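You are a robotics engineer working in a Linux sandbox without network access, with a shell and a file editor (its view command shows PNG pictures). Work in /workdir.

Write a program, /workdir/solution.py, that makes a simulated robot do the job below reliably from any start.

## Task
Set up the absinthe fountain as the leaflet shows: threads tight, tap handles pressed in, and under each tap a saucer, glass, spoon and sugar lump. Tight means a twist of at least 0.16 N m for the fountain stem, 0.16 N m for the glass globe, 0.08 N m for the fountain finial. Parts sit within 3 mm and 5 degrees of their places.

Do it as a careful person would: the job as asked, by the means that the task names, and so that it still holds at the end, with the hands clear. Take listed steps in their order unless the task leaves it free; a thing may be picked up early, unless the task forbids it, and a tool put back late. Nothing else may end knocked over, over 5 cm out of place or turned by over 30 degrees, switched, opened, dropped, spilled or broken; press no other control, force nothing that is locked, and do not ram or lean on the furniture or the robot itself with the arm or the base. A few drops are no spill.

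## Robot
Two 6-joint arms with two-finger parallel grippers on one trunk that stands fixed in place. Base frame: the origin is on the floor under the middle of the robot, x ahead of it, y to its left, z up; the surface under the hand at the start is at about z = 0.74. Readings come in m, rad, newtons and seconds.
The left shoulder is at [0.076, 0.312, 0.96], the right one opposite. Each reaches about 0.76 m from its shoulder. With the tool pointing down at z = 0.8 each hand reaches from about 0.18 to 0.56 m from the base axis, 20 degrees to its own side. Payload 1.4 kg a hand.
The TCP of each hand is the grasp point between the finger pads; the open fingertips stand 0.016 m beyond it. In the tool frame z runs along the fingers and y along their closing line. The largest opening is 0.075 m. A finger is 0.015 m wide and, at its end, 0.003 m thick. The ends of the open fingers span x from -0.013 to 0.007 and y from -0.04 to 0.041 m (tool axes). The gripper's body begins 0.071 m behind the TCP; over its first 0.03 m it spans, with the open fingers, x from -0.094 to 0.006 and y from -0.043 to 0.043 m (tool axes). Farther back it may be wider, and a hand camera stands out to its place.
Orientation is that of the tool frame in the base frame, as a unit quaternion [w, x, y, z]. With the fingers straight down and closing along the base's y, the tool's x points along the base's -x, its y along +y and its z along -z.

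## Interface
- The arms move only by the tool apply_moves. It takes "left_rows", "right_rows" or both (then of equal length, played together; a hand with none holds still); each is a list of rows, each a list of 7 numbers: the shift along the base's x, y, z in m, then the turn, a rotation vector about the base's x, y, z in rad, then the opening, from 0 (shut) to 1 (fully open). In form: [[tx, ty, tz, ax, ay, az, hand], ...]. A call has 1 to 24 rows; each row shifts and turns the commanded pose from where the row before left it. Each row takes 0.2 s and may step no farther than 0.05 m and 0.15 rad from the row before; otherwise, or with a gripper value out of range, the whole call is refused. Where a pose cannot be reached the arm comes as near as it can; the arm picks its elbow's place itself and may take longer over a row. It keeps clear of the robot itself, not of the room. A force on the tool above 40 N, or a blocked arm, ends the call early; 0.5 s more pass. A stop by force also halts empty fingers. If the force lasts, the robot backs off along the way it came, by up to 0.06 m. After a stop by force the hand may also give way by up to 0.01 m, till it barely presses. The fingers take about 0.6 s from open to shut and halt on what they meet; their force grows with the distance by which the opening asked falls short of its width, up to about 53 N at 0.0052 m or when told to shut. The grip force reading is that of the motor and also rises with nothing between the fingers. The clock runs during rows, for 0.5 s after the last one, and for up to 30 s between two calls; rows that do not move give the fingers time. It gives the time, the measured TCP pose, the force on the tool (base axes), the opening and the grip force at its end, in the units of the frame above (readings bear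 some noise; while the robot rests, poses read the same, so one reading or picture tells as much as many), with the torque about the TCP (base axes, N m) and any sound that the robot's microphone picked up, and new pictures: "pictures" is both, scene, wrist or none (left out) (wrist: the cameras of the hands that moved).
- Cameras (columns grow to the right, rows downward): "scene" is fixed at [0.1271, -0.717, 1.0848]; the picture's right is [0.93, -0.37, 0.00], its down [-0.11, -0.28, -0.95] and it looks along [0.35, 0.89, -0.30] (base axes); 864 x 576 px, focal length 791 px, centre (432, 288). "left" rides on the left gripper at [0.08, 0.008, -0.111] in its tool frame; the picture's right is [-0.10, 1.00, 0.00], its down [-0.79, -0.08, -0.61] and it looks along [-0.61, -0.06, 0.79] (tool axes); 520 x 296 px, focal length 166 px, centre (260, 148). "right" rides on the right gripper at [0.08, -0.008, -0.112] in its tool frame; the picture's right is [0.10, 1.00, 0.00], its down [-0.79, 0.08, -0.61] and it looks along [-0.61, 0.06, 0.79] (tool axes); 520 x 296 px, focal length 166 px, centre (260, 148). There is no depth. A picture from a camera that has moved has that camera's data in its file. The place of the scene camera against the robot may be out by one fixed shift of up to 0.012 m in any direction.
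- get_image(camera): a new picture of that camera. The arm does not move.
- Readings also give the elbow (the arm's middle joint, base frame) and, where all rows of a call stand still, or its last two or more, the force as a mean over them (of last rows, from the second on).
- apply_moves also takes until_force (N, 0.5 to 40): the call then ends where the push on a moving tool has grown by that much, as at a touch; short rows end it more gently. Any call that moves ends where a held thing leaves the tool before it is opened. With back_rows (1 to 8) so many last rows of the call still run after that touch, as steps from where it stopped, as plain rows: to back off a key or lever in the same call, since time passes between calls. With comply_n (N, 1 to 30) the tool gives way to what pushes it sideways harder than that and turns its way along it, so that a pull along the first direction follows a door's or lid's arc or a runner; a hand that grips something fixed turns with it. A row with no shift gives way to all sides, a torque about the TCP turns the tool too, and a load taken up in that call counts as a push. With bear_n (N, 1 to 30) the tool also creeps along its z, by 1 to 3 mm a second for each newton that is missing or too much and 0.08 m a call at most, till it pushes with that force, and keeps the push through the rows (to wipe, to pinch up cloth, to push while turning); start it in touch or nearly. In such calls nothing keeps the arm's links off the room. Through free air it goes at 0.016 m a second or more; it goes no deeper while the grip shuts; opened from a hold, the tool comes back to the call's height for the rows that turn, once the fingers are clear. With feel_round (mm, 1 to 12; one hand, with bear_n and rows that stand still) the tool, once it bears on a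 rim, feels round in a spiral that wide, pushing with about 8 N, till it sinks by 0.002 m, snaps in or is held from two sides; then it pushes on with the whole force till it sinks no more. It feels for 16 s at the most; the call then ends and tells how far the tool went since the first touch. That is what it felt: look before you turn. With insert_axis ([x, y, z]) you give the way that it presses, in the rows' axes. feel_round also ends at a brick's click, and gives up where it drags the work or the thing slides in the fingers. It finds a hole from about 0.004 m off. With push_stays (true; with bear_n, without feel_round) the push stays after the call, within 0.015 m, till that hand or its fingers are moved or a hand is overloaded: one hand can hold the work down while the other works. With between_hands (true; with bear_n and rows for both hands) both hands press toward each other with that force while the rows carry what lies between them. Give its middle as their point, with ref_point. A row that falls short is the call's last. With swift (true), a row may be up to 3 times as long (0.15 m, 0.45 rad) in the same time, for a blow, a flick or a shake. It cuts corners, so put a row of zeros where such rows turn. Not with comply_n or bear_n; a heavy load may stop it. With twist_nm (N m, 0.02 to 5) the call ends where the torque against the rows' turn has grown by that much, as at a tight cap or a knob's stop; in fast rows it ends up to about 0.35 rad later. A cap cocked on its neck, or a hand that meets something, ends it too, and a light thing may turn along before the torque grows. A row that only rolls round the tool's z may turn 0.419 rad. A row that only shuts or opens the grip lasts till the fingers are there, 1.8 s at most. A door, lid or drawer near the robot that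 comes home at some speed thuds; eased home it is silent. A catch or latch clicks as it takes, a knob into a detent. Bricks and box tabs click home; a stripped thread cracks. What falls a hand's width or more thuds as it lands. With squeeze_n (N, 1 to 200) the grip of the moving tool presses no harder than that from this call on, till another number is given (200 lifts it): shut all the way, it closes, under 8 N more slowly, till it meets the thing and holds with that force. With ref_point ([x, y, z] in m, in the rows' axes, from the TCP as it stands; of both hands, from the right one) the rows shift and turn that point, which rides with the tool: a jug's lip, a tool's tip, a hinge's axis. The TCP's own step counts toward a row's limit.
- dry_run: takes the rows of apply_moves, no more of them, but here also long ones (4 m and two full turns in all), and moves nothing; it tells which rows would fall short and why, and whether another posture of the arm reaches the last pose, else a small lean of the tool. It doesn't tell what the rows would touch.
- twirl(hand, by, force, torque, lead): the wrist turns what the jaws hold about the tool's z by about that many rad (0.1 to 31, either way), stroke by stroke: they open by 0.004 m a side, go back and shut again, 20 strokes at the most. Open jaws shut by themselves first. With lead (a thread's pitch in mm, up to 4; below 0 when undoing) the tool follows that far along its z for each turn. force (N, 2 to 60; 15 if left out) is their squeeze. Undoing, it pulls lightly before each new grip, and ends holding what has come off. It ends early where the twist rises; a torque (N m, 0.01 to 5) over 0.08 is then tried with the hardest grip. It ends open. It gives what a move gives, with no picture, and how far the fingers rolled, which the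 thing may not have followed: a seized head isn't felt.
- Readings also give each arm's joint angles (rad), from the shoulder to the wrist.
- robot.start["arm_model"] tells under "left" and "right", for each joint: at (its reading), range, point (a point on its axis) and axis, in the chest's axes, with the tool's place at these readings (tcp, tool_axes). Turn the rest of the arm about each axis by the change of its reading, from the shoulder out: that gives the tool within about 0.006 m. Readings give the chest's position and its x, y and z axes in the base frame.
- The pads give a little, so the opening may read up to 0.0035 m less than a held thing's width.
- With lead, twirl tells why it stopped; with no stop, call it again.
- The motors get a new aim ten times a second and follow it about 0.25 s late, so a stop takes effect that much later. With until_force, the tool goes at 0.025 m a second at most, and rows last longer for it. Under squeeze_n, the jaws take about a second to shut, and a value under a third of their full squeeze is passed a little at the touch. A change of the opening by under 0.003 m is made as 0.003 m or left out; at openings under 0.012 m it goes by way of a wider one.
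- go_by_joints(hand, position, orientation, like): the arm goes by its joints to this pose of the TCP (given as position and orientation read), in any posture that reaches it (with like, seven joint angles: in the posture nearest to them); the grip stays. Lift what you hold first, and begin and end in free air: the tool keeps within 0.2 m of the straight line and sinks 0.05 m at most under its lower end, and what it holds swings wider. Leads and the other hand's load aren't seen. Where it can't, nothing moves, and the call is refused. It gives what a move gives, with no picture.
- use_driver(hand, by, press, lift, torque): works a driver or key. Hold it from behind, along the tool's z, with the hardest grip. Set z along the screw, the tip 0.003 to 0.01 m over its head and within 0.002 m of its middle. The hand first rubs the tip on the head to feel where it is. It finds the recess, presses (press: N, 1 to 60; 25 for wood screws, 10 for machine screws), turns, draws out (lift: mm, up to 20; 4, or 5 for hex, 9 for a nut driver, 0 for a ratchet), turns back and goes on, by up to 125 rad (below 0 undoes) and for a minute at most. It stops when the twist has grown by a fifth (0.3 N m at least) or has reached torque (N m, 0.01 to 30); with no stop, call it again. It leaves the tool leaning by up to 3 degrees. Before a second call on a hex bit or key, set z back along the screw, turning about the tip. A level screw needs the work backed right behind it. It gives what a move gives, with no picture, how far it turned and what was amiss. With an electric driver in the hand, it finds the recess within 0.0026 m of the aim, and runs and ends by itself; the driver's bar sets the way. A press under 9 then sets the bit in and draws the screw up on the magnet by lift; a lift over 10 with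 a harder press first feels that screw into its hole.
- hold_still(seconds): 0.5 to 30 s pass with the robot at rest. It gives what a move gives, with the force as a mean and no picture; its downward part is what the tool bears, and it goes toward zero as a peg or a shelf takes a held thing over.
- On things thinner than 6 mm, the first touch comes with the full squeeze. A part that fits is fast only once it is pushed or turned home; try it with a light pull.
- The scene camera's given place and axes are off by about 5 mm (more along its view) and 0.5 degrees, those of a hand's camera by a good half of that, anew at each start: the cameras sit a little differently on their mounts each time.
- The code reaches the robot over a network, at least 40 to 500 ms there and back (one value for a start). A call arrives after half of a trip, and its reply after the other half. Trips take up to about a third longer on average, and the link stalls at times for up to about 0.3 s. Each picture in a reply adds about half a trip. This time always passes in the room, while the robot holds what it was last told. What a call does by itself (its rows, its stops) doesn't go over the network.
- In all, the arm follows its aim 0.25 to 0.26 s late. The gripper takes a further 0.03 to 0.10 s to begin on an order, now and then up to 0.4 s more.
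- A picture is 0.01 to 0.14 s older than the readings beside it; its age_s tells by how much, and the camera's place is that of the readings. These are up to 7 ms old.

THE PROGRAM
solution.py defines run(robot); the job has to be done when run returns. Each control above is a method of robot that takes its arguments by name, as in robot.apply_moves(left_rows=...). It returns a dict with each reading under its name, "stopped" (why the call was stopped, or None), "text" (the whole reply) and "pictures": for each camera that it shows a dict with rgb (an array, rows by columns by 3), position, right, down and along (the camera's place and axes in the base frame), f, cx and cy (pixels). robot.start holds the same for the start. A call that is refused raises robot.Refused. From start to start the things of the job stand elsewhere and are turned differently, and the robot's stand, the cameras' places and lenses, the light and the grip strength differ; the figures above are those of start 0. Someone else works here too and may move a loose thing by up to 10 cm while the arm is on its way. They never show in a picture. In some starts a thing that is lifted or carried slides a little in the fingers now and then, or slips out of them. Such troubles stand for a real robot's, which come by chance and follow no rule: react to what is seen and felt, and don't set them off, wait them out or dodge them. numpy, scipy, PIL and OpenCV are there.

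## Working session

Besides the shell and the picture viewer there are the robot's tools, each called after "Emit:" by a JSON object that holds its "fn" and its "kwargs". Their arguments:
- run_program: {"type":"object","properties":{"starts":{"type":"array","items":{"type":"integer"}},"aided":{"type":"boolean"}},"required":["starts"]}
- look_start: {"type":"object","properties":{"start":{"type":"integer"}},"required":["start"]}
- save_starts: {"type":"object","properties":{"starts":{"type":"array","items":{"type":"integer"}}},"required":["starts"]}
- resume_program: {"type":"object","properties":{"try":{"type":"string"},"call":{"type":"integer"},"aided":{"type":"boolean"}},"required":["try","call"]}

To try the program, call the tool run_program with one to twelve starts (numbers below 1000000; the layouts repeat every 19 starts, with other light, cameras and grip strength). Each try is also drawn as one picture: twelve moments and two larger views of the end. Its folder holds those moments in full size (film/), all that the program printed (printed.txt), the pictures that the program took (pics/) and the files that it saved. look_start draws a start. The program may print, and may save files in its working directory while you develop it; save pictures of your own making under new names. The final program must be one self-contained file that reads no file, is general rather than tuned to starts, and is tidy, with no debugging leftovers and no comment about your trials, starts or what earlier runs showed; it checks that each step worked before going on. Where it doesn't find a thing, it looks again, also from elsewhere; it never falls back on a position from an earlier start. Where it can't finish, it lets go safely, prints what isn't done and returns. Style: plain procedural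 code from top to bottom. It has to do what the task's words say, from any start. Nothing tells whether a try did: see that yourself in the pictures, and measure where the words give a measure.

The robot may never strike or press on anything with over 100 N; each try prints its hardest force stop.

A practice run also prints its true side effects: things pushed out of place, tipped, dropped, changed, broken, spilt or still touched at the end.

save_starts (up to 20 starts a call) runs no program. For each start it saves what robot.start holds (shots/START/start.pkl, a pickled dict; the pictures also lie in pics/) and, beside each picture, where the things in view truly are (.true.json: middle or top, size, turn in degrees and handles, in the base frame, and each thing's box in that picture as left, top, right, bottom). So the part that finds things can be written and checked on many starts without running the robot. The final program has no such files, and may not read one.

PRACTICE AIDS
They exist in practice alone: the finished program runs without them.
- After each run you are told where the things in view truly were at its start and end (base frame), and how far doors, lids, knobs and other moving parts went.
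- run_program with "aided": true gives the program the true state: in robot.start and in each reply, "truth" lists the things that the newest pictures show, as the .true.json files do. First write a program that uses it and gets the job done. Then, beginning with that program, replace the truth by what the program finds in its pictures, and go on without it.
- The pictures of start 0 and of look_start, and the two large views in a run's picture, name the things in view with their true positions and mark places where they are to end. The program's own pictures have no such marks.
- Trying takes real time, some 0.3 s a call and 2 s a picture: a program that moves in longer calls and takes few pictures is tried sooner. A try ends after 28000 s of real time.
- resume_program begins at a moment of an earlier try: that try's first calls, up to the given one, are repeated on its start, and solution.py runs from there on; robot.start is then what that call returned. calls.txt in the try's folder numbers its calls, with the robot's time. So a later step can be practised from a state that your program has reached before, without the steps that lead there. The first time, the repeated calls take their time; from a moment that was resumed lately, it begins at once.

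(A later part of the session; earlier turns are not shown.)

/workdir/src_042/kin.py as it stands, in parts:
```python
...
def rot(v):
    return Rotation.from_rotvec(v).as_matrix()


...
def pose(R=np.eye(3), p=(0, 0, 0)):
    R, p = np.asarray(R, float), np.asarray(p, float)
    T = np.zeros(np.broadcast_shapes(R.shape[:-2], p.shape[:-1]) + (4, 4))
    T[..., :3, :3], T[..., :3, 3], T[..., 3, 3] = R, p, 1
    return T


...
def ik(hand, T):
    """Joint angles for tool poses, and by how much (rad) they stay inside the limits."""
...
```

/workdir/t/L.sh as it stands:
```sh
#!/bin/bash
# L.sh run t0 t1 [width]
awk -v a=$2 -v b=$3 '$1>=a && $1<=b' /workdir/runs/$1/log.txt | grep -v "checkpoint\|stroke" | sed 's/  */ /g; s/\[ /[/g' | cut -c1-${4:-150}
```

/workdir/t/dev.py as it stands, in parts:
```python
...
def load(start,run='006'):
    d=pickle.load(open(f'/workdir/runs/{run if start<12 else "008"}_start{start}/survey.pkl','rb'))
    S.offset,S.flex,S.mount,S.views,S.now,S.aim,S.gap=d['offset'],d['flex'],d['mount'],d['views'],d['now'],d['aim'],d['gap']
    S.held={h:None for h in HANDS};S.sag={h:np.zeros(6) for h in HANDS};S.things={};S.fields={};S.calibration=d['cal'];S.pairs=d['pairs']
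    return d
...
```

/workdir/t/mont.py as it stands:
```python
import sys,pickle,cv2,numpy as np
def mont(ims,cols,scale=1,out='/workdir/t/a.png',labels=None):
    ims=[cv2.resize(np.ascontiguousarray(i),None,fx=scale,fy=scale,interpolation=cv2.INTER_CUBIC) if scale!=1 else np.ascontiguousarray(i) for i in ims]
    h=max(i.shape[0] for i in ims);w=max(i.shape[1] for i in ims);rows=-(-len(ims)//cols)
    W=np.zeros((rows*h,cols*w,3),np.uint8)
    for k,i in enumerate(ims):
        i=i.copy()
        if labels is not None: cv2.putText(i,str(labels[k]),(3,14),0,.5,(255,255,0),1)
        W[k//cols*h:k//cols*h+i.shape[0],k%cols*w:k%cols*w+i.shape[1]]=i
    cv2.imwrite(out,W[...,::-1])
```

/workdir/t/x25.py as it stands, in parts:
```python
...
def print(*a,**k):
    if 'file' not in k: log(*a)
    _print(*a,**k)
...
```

```bash
cd /workdir; t/L.sh 043_start52 2150 2190 250 | grep "#\|TROUBLE"; cat > t/b12.py <<'E'
exec(open('/workdir/t/dev.py').read())
np.set_printoptions(precision=2,suppress=True,linewidth=220)
run,h,a,b=sys.argv[1],sys.argv[2],int(sys.argv[3]),int(sys.argv[4]);C=pickle.load(open(f'runs/{run}/calls.pkl','rb'))
for c in C:
    o=c[3]
    if c[1]=='apply_moves' and a<=c[0]<=b and h+'_rows' in c[2]:
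        T=c[4][h];qa0=ik(h,T)[0]
        for r in c[2][h+'_rows']: T=pose(rot(r[3:6])@T[:3,:3],T[:3,3]+r[:3])
        q=np.array(o[h+'_joint angles']);print(c[0],'%.0f'%o['clock'],len(c[2][h+'_rows']),'q',q,'aim',ik(h,T)[0],'lag',((np.array(o[h+'_position'])-T[:3,3])*1000).round(),'el',o[h+'_elbow'],'F',o[h+'_force'])
E
python3 t/b12.py 043_start40 left 1770 1781; python3 t/b12.py 043_start52 left 1335 1700 | head -14
```

```text
 2170 #1381 apply_moves left hand out of reach, approached as far as the arm can: row 12 (row 12: the arm would meet the other arm; short by 0.023 m and 0.052 rad)
 2174 #1382 apply_moves right hand out of reach, approached as far as the arm can: row 3 (row 3: the arm would meet the other arm; short by 0.003 m and 0.0 rad)
 2175 TROUBLE the left arm was held up: fell short
1770 3166 1 q [ 1.33  1.33  0.    0.47  1.22  1.95 -1.7 ] aim [ 1.33  1.37  0.42  1.25  1.95 -1.7 ] lag [-0. -1.  4.] el [0.1259, 0.031, 1.022] F [1.0, -0.2, 0.4]
1772 3167 2 q [ 1.33  1.35  0.    0.48  1.21  1.96 -1.73] aim [ 1.33  1.38  0.41  1.25  1.95 -1.73] lag [-1.  0.  0.] el [0.1258, 0.0311, 1.0188] F [-0.7, 5.6, 0.3]
1773 3169 2 q [ 1.33  1.34  0.    0.47  1.2   1.96 -1.73] aim [ 1.33  1.38  0.4   1.25  1.95 -1.73] lag [-0. -0. -0.] el [0.1258, 0.0311, 1.0188] F [-0.9, 4.9, 0.7]
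1774 3170 6 q [ 1.33  1.35  0.    0.5   1.18  1.95 -1.73] aim [ 1.34  1.41  0.49  1.13  1.95 -1.71] lag [ 6.  1. 33.] el [0.1251, 0.03, 1.0178] F [0.3, -0.7, 1.1]
1775 3172 3 q [ 1.33  1.35  0.    0.5   1.18  1.95 -1.73] aim [ 1.33  1.35  0.5   1.17  1.95 -1.73] lag [ 0. -0. -0.] el [0.1251, 0.03, 1.0178] F [0.1, -0.6, 1.0]
1776 3174 9 q [ 1.32  1.39  0.    0.27  1.36  1.95 -1.74] aim [ 1.32  1.39  0.25  1.37  1.95 -1.74] lag [-1.  1. -3.] el [0.129, 0.0292, 1.007] F [-0.3, 0.5, 0.6]
1777 3178 17 q [ 0.66  0.91  0.    0.01  1.29  1.75 -1.22] aim [ 0.65  0.61  0.59  0.99  1.75 -1.21] lag [ 3. -4. -3.] el [0.2413, 0.161, 1.1221] F [-1.9, 1.4, -2.4]
1778 3183 17 q [-0.04  0.25  0.    0.04  1.14  1.54 -0.67] aim [-0.06 -0.2   0.95  0.6   1.53 -0.65] lag [ 7. -5. 13.] el [0.1449, 0.303, 1.2162] F [0.5, 0.1, 2.5]
1779 3187 17 q [-0.6   0.94  0.    0.03  1.57  1.54 -0.11] aim [-0.63 -0.07  1.67  1.19  1.52 -0.16] lag [179. 112.  45.] el [0.2519, 0.4309, 1.116] F [-1.3, -1.4, -2.5]
1780 3188 10 q [-0.6   0.94  0.    0.03  1.57  1.54 -0.11] aim [-0.63 -0.07  1.67  1.19  1.52 -0.16] lag [180. 112.  45.] el [0.253, 0.4309, 1.1161] F [-0.7, 0.0, -1.1]
1781 3189 10 q [-0.6   0.94  0.    0.03  1.57  1.54 -0.11] aim [-0.63 -0.07  1.67  1.19  1.52 -0.16] lag [180. 112.  45.] el [0.253, 0.4309, 1.1161] F [-1.0, -1.5, -0.8]
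1335 2095 2 q [ 0.38 -0.42  0.    1.8   0.66  1.69  0.09] aim [ 0.37 -0.43  1.81  0.66  1.69  0.1 ] lag [ 1. -1. -2.] el [-0.0221, 0.3319, 1.201] F [0.0, 0.1, -0.4]
1338 2097 3 q [ 0.38 -0.42  0.    1.8   0.66  1.69  0.09] aim [ 0.37 -0.44  1.81  0.65  1.69  0.1 ] lag [ 1. -2. -3.] el [-0.0219, 0.333, 1.201] F [0.2, 0.0, 0.2]
1339 2098 2 q [ 0.38 -0.42  0.    1.8   0.66  1.69  0.09] aim [ 0.37 -0.44  1.81  0.65  1.69  0.1 ] lag [ 2. -2. -3.] el [-0.0219, 0.333, 1.201] F [0.3, -0.7, -1.1]
1340 2099 2 q [ 0.38 -0.42  0.    1.8   0.66  1.69  0.09] aim [ 0.37 -0.44  1.81  0.65  1.69  0.1 ] lag [ 2. -1. -4.] el [-0.022, 0.3319, 1.201] F [1.1, 0.3, -0.6]
1341 2100 2 q [ 0.38 -0.42  0.    1.8   0.66  1.7   0.09] aim [ 0.38 -0.44  1.81  0.65  1.69  0.1 ] lag [ 2. -1. -3.] el [-0.0219, 0.3329, 1.2009] F [0.6, 0.7, 0.4]
1342 2102 2 q [ 0.38 -0.42  0.    1.8   0.66  1.7   0.09] aim [ 0.38 -0.44  1.81  0.65  1.69  0.1 ] lag [ 2. -1. -2.] el [-0.0219, 0.3329, 1.2009] F [0.5, 0.5, 0.2]
1343 2103 2 q [ 0.38 -0.42  0.    1.8   0.66  1.7   0.09] aim [ 0.38 -0.44  1.81  0.65  1.69  0.1 ] lag [ 1. -1. -3.] el [-0.0219, 0.3329, 1.2009] F [-0.5, -0.5, 0.6]
1344 2104 3 q [ 0.38 -0.42  0.    1.8   0.66  1.69  0.09] aim [ 0.38 -0.44  1.81  0.65  1.69  0.1 ] lag [ 2. -1. -3.] el [-0.0219, 0.3329, 1.2009] F [-0.5, -0.8, 0.6]
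1345 2106 7 q [ 0.4  -0.4   0.    1.62  0.82  1.71  0.1 ] aim [ 0.39 -0.41  1.63  0.83  1.7   0.1 ] lag [ 4. -1.  0.] el [-0.0161, 0.3321, 1.2031] F [-1.6, -0.7, -4.1]
1346 2107 1 q [ 0.4  -0.4   0.    1.62  0.82  1.71  0.1 ] aim [ 0.39 -0.41  1.63  0.83  1.7   0.1 ] lag [ 4. -2.  0.] el [-0.0161, 0.3321, 1.2031] F [0.1, 0.1, -1.4]
1350 2114 20 q [ 0.21 -0.55  0.    1.97  1.01  1.93  1.41] aim [ 0.21 -0.58  1.99  1.01  1.94  1.41] lag [ 4. -0. -0.] el [-0.056, 0.3249, 1.1849] F [0.8, -0.7, 2.6]
1351 2114 1 q [ 0.21 -0.55  0.    1.97  1.01  1.94  1.41] aim [ 0.21 -0.58  1.99  1.01  1.94  1.41] lag [ 4. -1. -0.] el [-0.056, 0.3249, 1.1849] F [0.3, 0.3, 0.9]
1353 2119 15 q [-0.02 -0.29  0.    1.46  1.26  1.42  0.15] aim [-0.04 -0.3   1.47  1.27  1.4   0.13] lag [ 3. -3.  1.] el [0.0041, 0.2991, 1.2131] F [0.2, 0.0, 1.7]
1354 2122 15 q [ 0.04 -0.13  0.    1.26  1.15  1.   -1.32] aim [ 0.03 -0.14  1.27  1.15  0.99 -1.33] lag [ 2. -0.  0.] el [0.0451, 0.3, 1.222] F [-1.7, -0.8, -1.5]Exception ignored on flushing sys.stdout:
BrokenPipeError: [Errno 32] Broken pipe
```

```bash
cd /workdir; wc -l src/*.py; cat src/head.py src/kin.py src/arm.py
```

```text
   202 src/arm.py
   120 src/calib.py
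   262 src/find.py
   285 src/grip.py
   450 src/handle.py
    14 src/head.py
   232 src/job.py
   102 src/kin.py
   189 src/look.py
    94 src/parts.py
   234 src/plan.py
    37 src/seats.py
   218 src/sight.py
   162 src/solid.py
    46 src/survey.py
  2647 total
"""Sets up the absinthe fountain with two arms, guided by the hand cameras."""
from itertools import product
from types import SimpleNamespace as Bag

import cv2
import numpy as np
from scipy import linalg, ndimage, sparse
from scipy.spatial import ConvexHull
from scipy.spatial.transform import Rotation

cv2.setNumThreads(1)
rad = np.radians
norm = np.linalg.norm
rng = np.random.default_rng(0)
HANDS = ("left", "right")
SIDE = {"left": 1.0, "right": -1.0}
JOINTS = [0, 1, 3, 4, 5, 6]
Q_LOW = np.array([-2.583, -1.535, 0.035, -1.535, 0.035, -2.059])
Q_HIGH = np.array([3.019, 2.059, 3.054, 1.535, 3.106, 2.059])
SHOULDER_Z = 0.96
UPPER, FORE_X, FORE_Z, WRIST, PALM, CRANK = 0.264, 0.245, 0.06, 0.074, 0.1663, 0.044
EX, EY, EZ = np.eye(3)


def unit(v):
    v = np.asarray(v, float)
    return v / np.maximum(np.linalg.norm(v, axis=-1, keepdims=True), 1e-12)


def rot(v):
    return Rotation.from_rotvec(v).as_matrix()


def rotvec(R):
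    return Rotation.from_matrix(R).as_rotvec()


def pose(R=np.eye(3), p=(0, 0, 0)):
    R, p = np.asarray(R, float), np.asarray(p, float)
    T = np.zeros(np.broadcast_shapes(R.shape[:-2], p.shape[:-1]) + (4, 4))
    T[..., :3, :3], T[..., :3, 3], T[..., 3, 3] = R, p, 1
    return T


def inv(T):
    Rt = np.swapaxes(T[..., :3, :3], -1, -2)
    return pose(Rt, -(Rt @ T[..., :3, 3:])[..., 0])


def carry(T, pts):
    return np.asarray(pts) @ np.swapaxes(T[..., :3, :3], -1, -2) + T[..., None, :3, 3] if np.ndim(pts) > 1 else (T[..., :3, :3] @ pts) + T[..., :3, 3]


def turn_about(point, turn):
    R = rot(turn)
    return pose(R, point - R @ point)


def axis_turn(k, a):
    c, s = np.cos(a), np.sin(a)
    R = np.zeros(np.shape(a) + (3, 3))
    i, j = (k + 1) % 3, (k + 2) % 3
    R[..., k, k], R[..., i, i], R[..., j, j], R[..., i, j], R[..., j, i] = 1, c, c, -s, s
    return R


def links(hand, q):
    """Frames of the turret, upper arm, forearm, wrist, wrist yaw and tool for joint angles q."""
    q, s = np.asarray(q, float), SIDE[hand]
    A = pose(axis_turn(2, -s * q[..., 0]), (0.06, 0.3 * s, SHOULDER_Z))
    B = A @ pose(axis_turn(1, q[..., 1]), (0.02, 0, 0))
    C = B @ pose(axis_turn(1, q[..., 2] - np.pi / 2), (0, 0, UPPER))
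    D = C @ pose(axis_turn(1, q[..., 3]), (FORE_X, 0, FORE_Z))
    E = D @ pose(axis_turn(2, s * (q[..., 4] - np.pi / 2)), (WRIST, 0, 0))
    F = E @ pose(axis_turn(0, -s * q[..., 5])) @ pose([[0, 0, 1], [0, 1, 0], [-1, 0, 0]], (PALM, 0, -CRANK))
    return A, B, C, D, E, F


def fk(hand, q):
    return links(hand, q)[5]


def ik(hand, T):
    """Joint angles for tool poses, and by how much (rad) they stay inside the limits."""
    s = SIDE[hand]
    x, z = T[..., :3, 0], T[..., :3, 2]
    w = T[..., :3, 3] - PALM * z - CRANK * x - (0.06, 0.3 * s, SHOULDER_Z)
    yaw = np.arctan2(w[..., 1], w[..., 0])
    c, n = np.cos(yaw), np.sin(yaw)
    zr, zl = c * z[..., 0] + n * z[..., 1], c * z[..., 1] - n * z[..., 0]
    swing, pitch = np.arcsin(np.clip(zl, -1, 1)), np.arctan2(-z[..., 2], zr)
    pitch = np.where(pitch < -2.0, pitch + 2 * np.pi, pitch)
    r = np.hypot(w[..., 0], w[..., 1]) - 0.02 - WRIST * np.cos(pitch)
    h = w[..., 2] + WRIST * np.sin(pitch)
    fore = np.hypot(FORE_X, FORE_Z)
    bend = (r * r + h * h - UPPER ** 2 - fore ** 2) / (2 * UPPER * fore)
    elbow = np.arccos(np.clip(bend, -1, 1))
    q2 = np.arctan2(r, h) - np.arctan2(fore * np.sin(elbow), UPPER + fore * np.cos(elbow))
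    q3 = elbow + np.arctan2(FORE_Z, FORE_X)
    E = axis_turn(2, yaw) @ axis_turn(1, pitch) @ axis_turn(2, swing)
    local = (np.swapaxes(E, -1, -2) @ x[..., None])[..., 0]
    roll = np.arctan2(local[..., 1], -local[..., 2])
    q = np.stack([-s * yaw, q2, q3, pitch - q2 - q3 + np.pi / 2, np.pi / 2 + s * swing, -s * roll], -1)
    room = np.minimum(q - Q_LOW, Q_HIGH - q).min(-1)
    return q, np.minimum(room, np.where(bend < 1, elbow, (1 - bend) * 10))


def tool_frame(z, y):
    z = unit(z)
    x = unit(np.cross(y, z))
    return np.stack([x, np.cross(z, x), np.broadcast_to(z, x.shape)], -1)


def aim(azimuth, pitch, roll=0.0):
    """Tool orientation pointing along an azimuth, pitched below the level; roll 0 has the camera underneath."""
    return axis_turn(2, azimuth) @ axis_turn(1, np.asarray(pitch) + np.pi / 2) @ axis_turn(2, roll)
STIFFNESS = np.array([80.0, 80.0, 80.0, 10.0, 10.0, 10.0])
STICTION = np.array([2.5, 3.5, 3.5, 3.5, 3.0, 2.5]) * 1e-3
LINK_MASSES = [(1, 1.47, (0, 0, 0.132)), (2, 0.98, (0.12, 0, 0.054)), (3, 0.47, (0.06, 0, 0)),
               (4, 0.4, (0, 0, 0)), (5, 0.7, (-0.035, 0, -0.09))]
MAX_GAP = 0.075
MAX_LAG = 0.075
MAX_LIFT_LAG = 0.088
MAX_BRIEF_LAG = 0.183

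S = Bag(robot=None, now=None, table=None, aim={}, gap={}, sag={}, held={}, offset={}, flex={}, mount={}, things={}, fields={}, grips={},
        adrift=set(), doubted=set(), failures=[])


class Trouble(Exception):
    """A step did not go as planned and has to be tried again."""


class Impasse(Exception):
    """A step cannot be done."""


MISHAPS = (Trouble, ValueError, TypeError, AttributeError, LookupError, ArithmeticError)


def jacobian(hand, q, point=None):
    """Turn (first three rows) and shift of a point riding on the tool, for each joint."""
    frames, s = links(hand, q), SIDE[hand]
    point = frames[5][..., :3, 3] if point is None else point
    axes = np.stack([k * f[..., :3, i] for f, i, k in zip(frames, (2, 1, 1, 1, 2, 2), (-s, 1, 1, 1, s, -s))], -2)
    origins = np.stack([frames[k][..., :3, 3] for k in (0, 1, 2, 3, 4, 4)], -2)
    return np.swapaxes(np.concatenate([axes, np.cross(axes, point[..., None, :] - origins)], -1), -1, -2)


def own_torque(hand, q):
    frames, torque = links(hand, q), np.zeros(np.shape(q))
    for k, mass, centre in LINK_MASSES:
        torque[..., :k + 1] -= 9.81 * mass * jacobian(hand, q, carry(frames[k], np.array(centre, float)))[..., 5, :k + 1]
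    return torque


def weight_torque(hand, q, form, places):
    return -9.81 * form.mass * jacobian(hand, q, carry(places, form.weight_at))[..., 5, :]


def load_torque(hand, q):
    held = S.held[hand]
    return weight_torque(hand, q, held.shape, fk(hand, q) @ held.in_hand) if held else np.zeros(np.shape(q))


def told_joints(hand, q, torque):
    """The joint command at which the true angles are q, under outside torques."""
    return q - S.offset[hand] - S.flex[hand] * (own_torque(hand, q - S.offset[hand]) + torque) - torque / STIFFNESS


def read_joints(hand):
    q = np.array(S.now[hand + "_joint angles"])[JOINTS]
    J = jacobian(hand, q)[3:]
    return q + J.T @ np.linalg.solve(J @ J.T + 0.05 * np.eye(3), S.now[hand + "_position"] - fk(hand, q)[:3, 3])


def borne_torque(hand):
    """The torques that bend an arm now: its own weight, and what holds the joints off their command."""
    q = read_joints(hand)
    return own_torque(hand, q) + STIFFNESS * (q - aimed(hand))


def joints(hand):
    return read_joints(hand) + S.offset[hand] + S.flex[hand] * borne_torque(hand)


def tool(hand):
    return fk(hand, joints(hand))


def gap(hand):
    return S.now[hand + "_finger_gap"]


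def call(name, **arguments):
    try:
        S.now = getattr(S.robot, name)(**arguments)
    except S.robot.Refused as refusal:
        raise Trouble(f"the robot refused a call ({refusal})")


def motor_aim(hand, q, push=0.0, point=None):
    """The joint command that holds the true joint angles q against the load, and pushes down at a point."""
    return told_joints(hand, q, load_torque(hand, q) + push * jacobian(hand, q, point)[..., 5, :]) + S.sag[hand]


def most_push(hand, q, push, point, lag=MAX_LAG):
    """As much of a downward push as an arm can give before it is so far off its command that it counts as blocked."""
    pushes, q = push * np.linspace(0, 1, 21), np.atleast_2d(q)
    lags = norm(fk(hand, motor_aim(hand, q, pushes[:, None, None], point))[..., :3, 3] - fk(hand, q)[:, :3, 3], axis=-1).max(1)
    return pushes[(lags < lag) | (lags == lags.min())][-1]


def rows_to(hand, aims, gaps):
    """Rows that lead to joint commands, rounded as the robot rounds them, and the commanded pose after them."""
    T, rows = S.aim[hand], []
    for goal, opening in zip(fk(hand, np.clip(aims, Q_LOW + 0.02, Q_HIGH - 0.02)), np.broadcast_to(gaps, len(aims))):
        shift, turn = np.round([goal[:3, 3] - T[:3, 3], rotvec(goal[:3, :3] @ T[:3, :3].T)], 4)
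        rows.append([*shift, *turn, np.clip(opening / MAX_GAP, 0, 1)])
        T = pose(rot(turn) @ T[:3, :3], T[:3, 3] + shift)
    return np.array(rows).tolist(), T


def let_go(thing):
    thing.pose, thing.since = tool(thing.hand) @ thing.in_hand, S.now["clock"]
    S.held[thing.hand] = thing.hand = None


def lose(thing, why):
    """Gives a thing up for lost; if it was held, the fingers open and draw back from whatever may still stand between them."""
    thing.lost, hand = True, thing.hand
    if hand:
        let_go(thing)
        get_clear(hand, thing.grip.opening + 0.01)
        thing.pose = shifted(thing.pose, -carry(inv(S.table) @ thing.pose, thing.shape.skin)[:, 2].min() * up())
    raise Trouble(f"the {thing.name} {why}")


def send(hand, aims, gaps=None, **options):
    """Plays a list of joint commands, one for each row; tells why it stopped early, if it did."""
    gaps = S.gap[hand] if gaps is None else np.asarray(gaps, float)
    rows, T = rows_to(hand, np.atleast_2d(aims), gaps)
    call("apply_moves", **{hand + "_rows": rows}, pictures="none", **options)
    S.aim[hand], S.gap[hand] = T, float(np.ravel(gaps)[-1])
    stopped, held = S.now["stopped"] or "fell short" * ("short" in S.now["text"]), S.held[hand]
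    if stopped:
        q, hanging = read_joints(hand), np.clip(-S.now[hand + "_force"][2] / (9.81 * held.shape.mass), 0, 1) if held else 0
        S.aim[hand], S.sag[hand] = fk(hand, q - hanging * load_torque(hand, q) / STIFFNESS), np.zeros(6)
        S.adrift.add(hand)
    if held and ("left the tool" in stopped or gap(hand) < min(0.4 * held.grip.width, 0.004)):
        lose(held, "slipped out of the fingers")
    return stopped


def find_aim(hand):
    """A stop resets an arm's command; in free air that command can be told from where the arm hangs."""
    if hand in S.adrift:
        q = read_joints(hand)
        S.aim[hand] = fk(hand, q - load_torque(hand, q) / STIFFNESS)
        S.adrift.remove(hand)


def held_back(hand, point):
    """How far a point on the tool is kept from where the command and the load would put it."""
    q = read_joints(hand)
    return jacobian(hand, q, carry(fk(hand, q), point))[3:] @ (aimed(hand) + load_torque(hand, q) / STIFFNESS - q)


def aimed(hand):
    return ik(hand, S.aim[hand])[0]


def follow(hand, path, speed=1.0, push=0.0, point=None):
    """Moves through true joint angles, easing in and out; speed 1 is about 0.17 m a second."""
    path = np.concatenate([aimed(hand)[None], motor_aim(hand, np.atleast_2d(path), push and most_push(hand, path, push, point), point)])
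    fine = np.concatenate([np.linspace(a, b, 12, endpoint=False) for a, b in zip(path, path[1:])] + [path[-1:]])
    T = fk(hand, fine)
    turn = np.linalg.norm(rotvec(T[1:, :3, :3] @ np.swapaxes(T[:-1, :3, :3], 1, 2)), axis=1)
    cost = np.maximum(np.linalg.norm(np.diff(T[:, :3, 3], axis=0), axis=1) / 0.034, turn / 0.135)
    far = np.r_[0, np.cumsum(np.maximum(cost, np.abs(np.diff(fine, axis=0)).max(1) / 0.16) + 1e-9)] / speed
    legs = int(np.ceil(far[-1] / 21))
    for leg in range(legs):
        count = int(np.ceil(far[-1] / legs)) + 2
        pace = np.minimum(1, np.minimum(np.arange(1, count + 1), np.arange(count, 0, -1)) / 2.5)
        at = (leg + np.cumsum(pace) / pace.sum()) * far[-1] / legs
        aims = np.stack([np.interp(at, far, fine[:, j]) for j in range(6)], 1)
        step = np.diff(np.r_[aimed(hand)[None], aims], axis=0)
        stopped = send(hand, aims + STICTION * np.tanh(np.cumsum(step[::-1], 0)[::-1] / 0.004) * (speed < 0.6))
        if stopped:
            return stopped
    return None


def nudge(hand, goal, point, step):
    """Adds a step to the joint command, and with it what a point that rides on the tool still lacks of its place at the goal."""
    q = joints(hand)
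    here = carry(fk(hand, q), point)
    J = jacobian(hand, q, here)[3:]
    lack = carry(fk(hand, goal), point) - here - J @ step
    step = step + np.r_[np.linalg.solve(J[:, :3].T @ J[:, :3] + 0.002 * np.eye(3), 0.9 * J[:, :3].T @ lack), 0, 0, 0]
    send(hand, [aimed(hand) + step * min(1, 0.04 / (np.abs(step).max() + 1e-9))] * 2)


def settle(hand, goal, point=np.zeros(3), tolerance=0.0008, tries=7):
    """Brings a point that rides on the tool precisely to where it is at the goal's true joint angles; gives up if something is in the way."""
    for turn in range(tries):
        q = joints(hand)
        miss, step = carry(fk(hand, goal), point) - carry(fk(hand, q), point), np.r_[0, 0, 0, (goal - q)[1:4].sum(), (goal - q)[4:]]
        step *= np.abs(step) > 0.012
        if norm(miss) < tolerance * (1 + turn / 10) and np.abs(step).max() < 0.025:
            break
        if held_back(hand, point) @ unit(miss) > 0.011:
            log("  settle blocked", miss * 1000, held_back(hand, point) * 1000, felt(hand))  # dev
            follow(hand, q, 0.25)
            return False
        nudge(hand, goal, point, step)
    S.sag[hand] = S.sag[hand] + aimed(hand) - motor_aim(hand, goal)
    return True
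```

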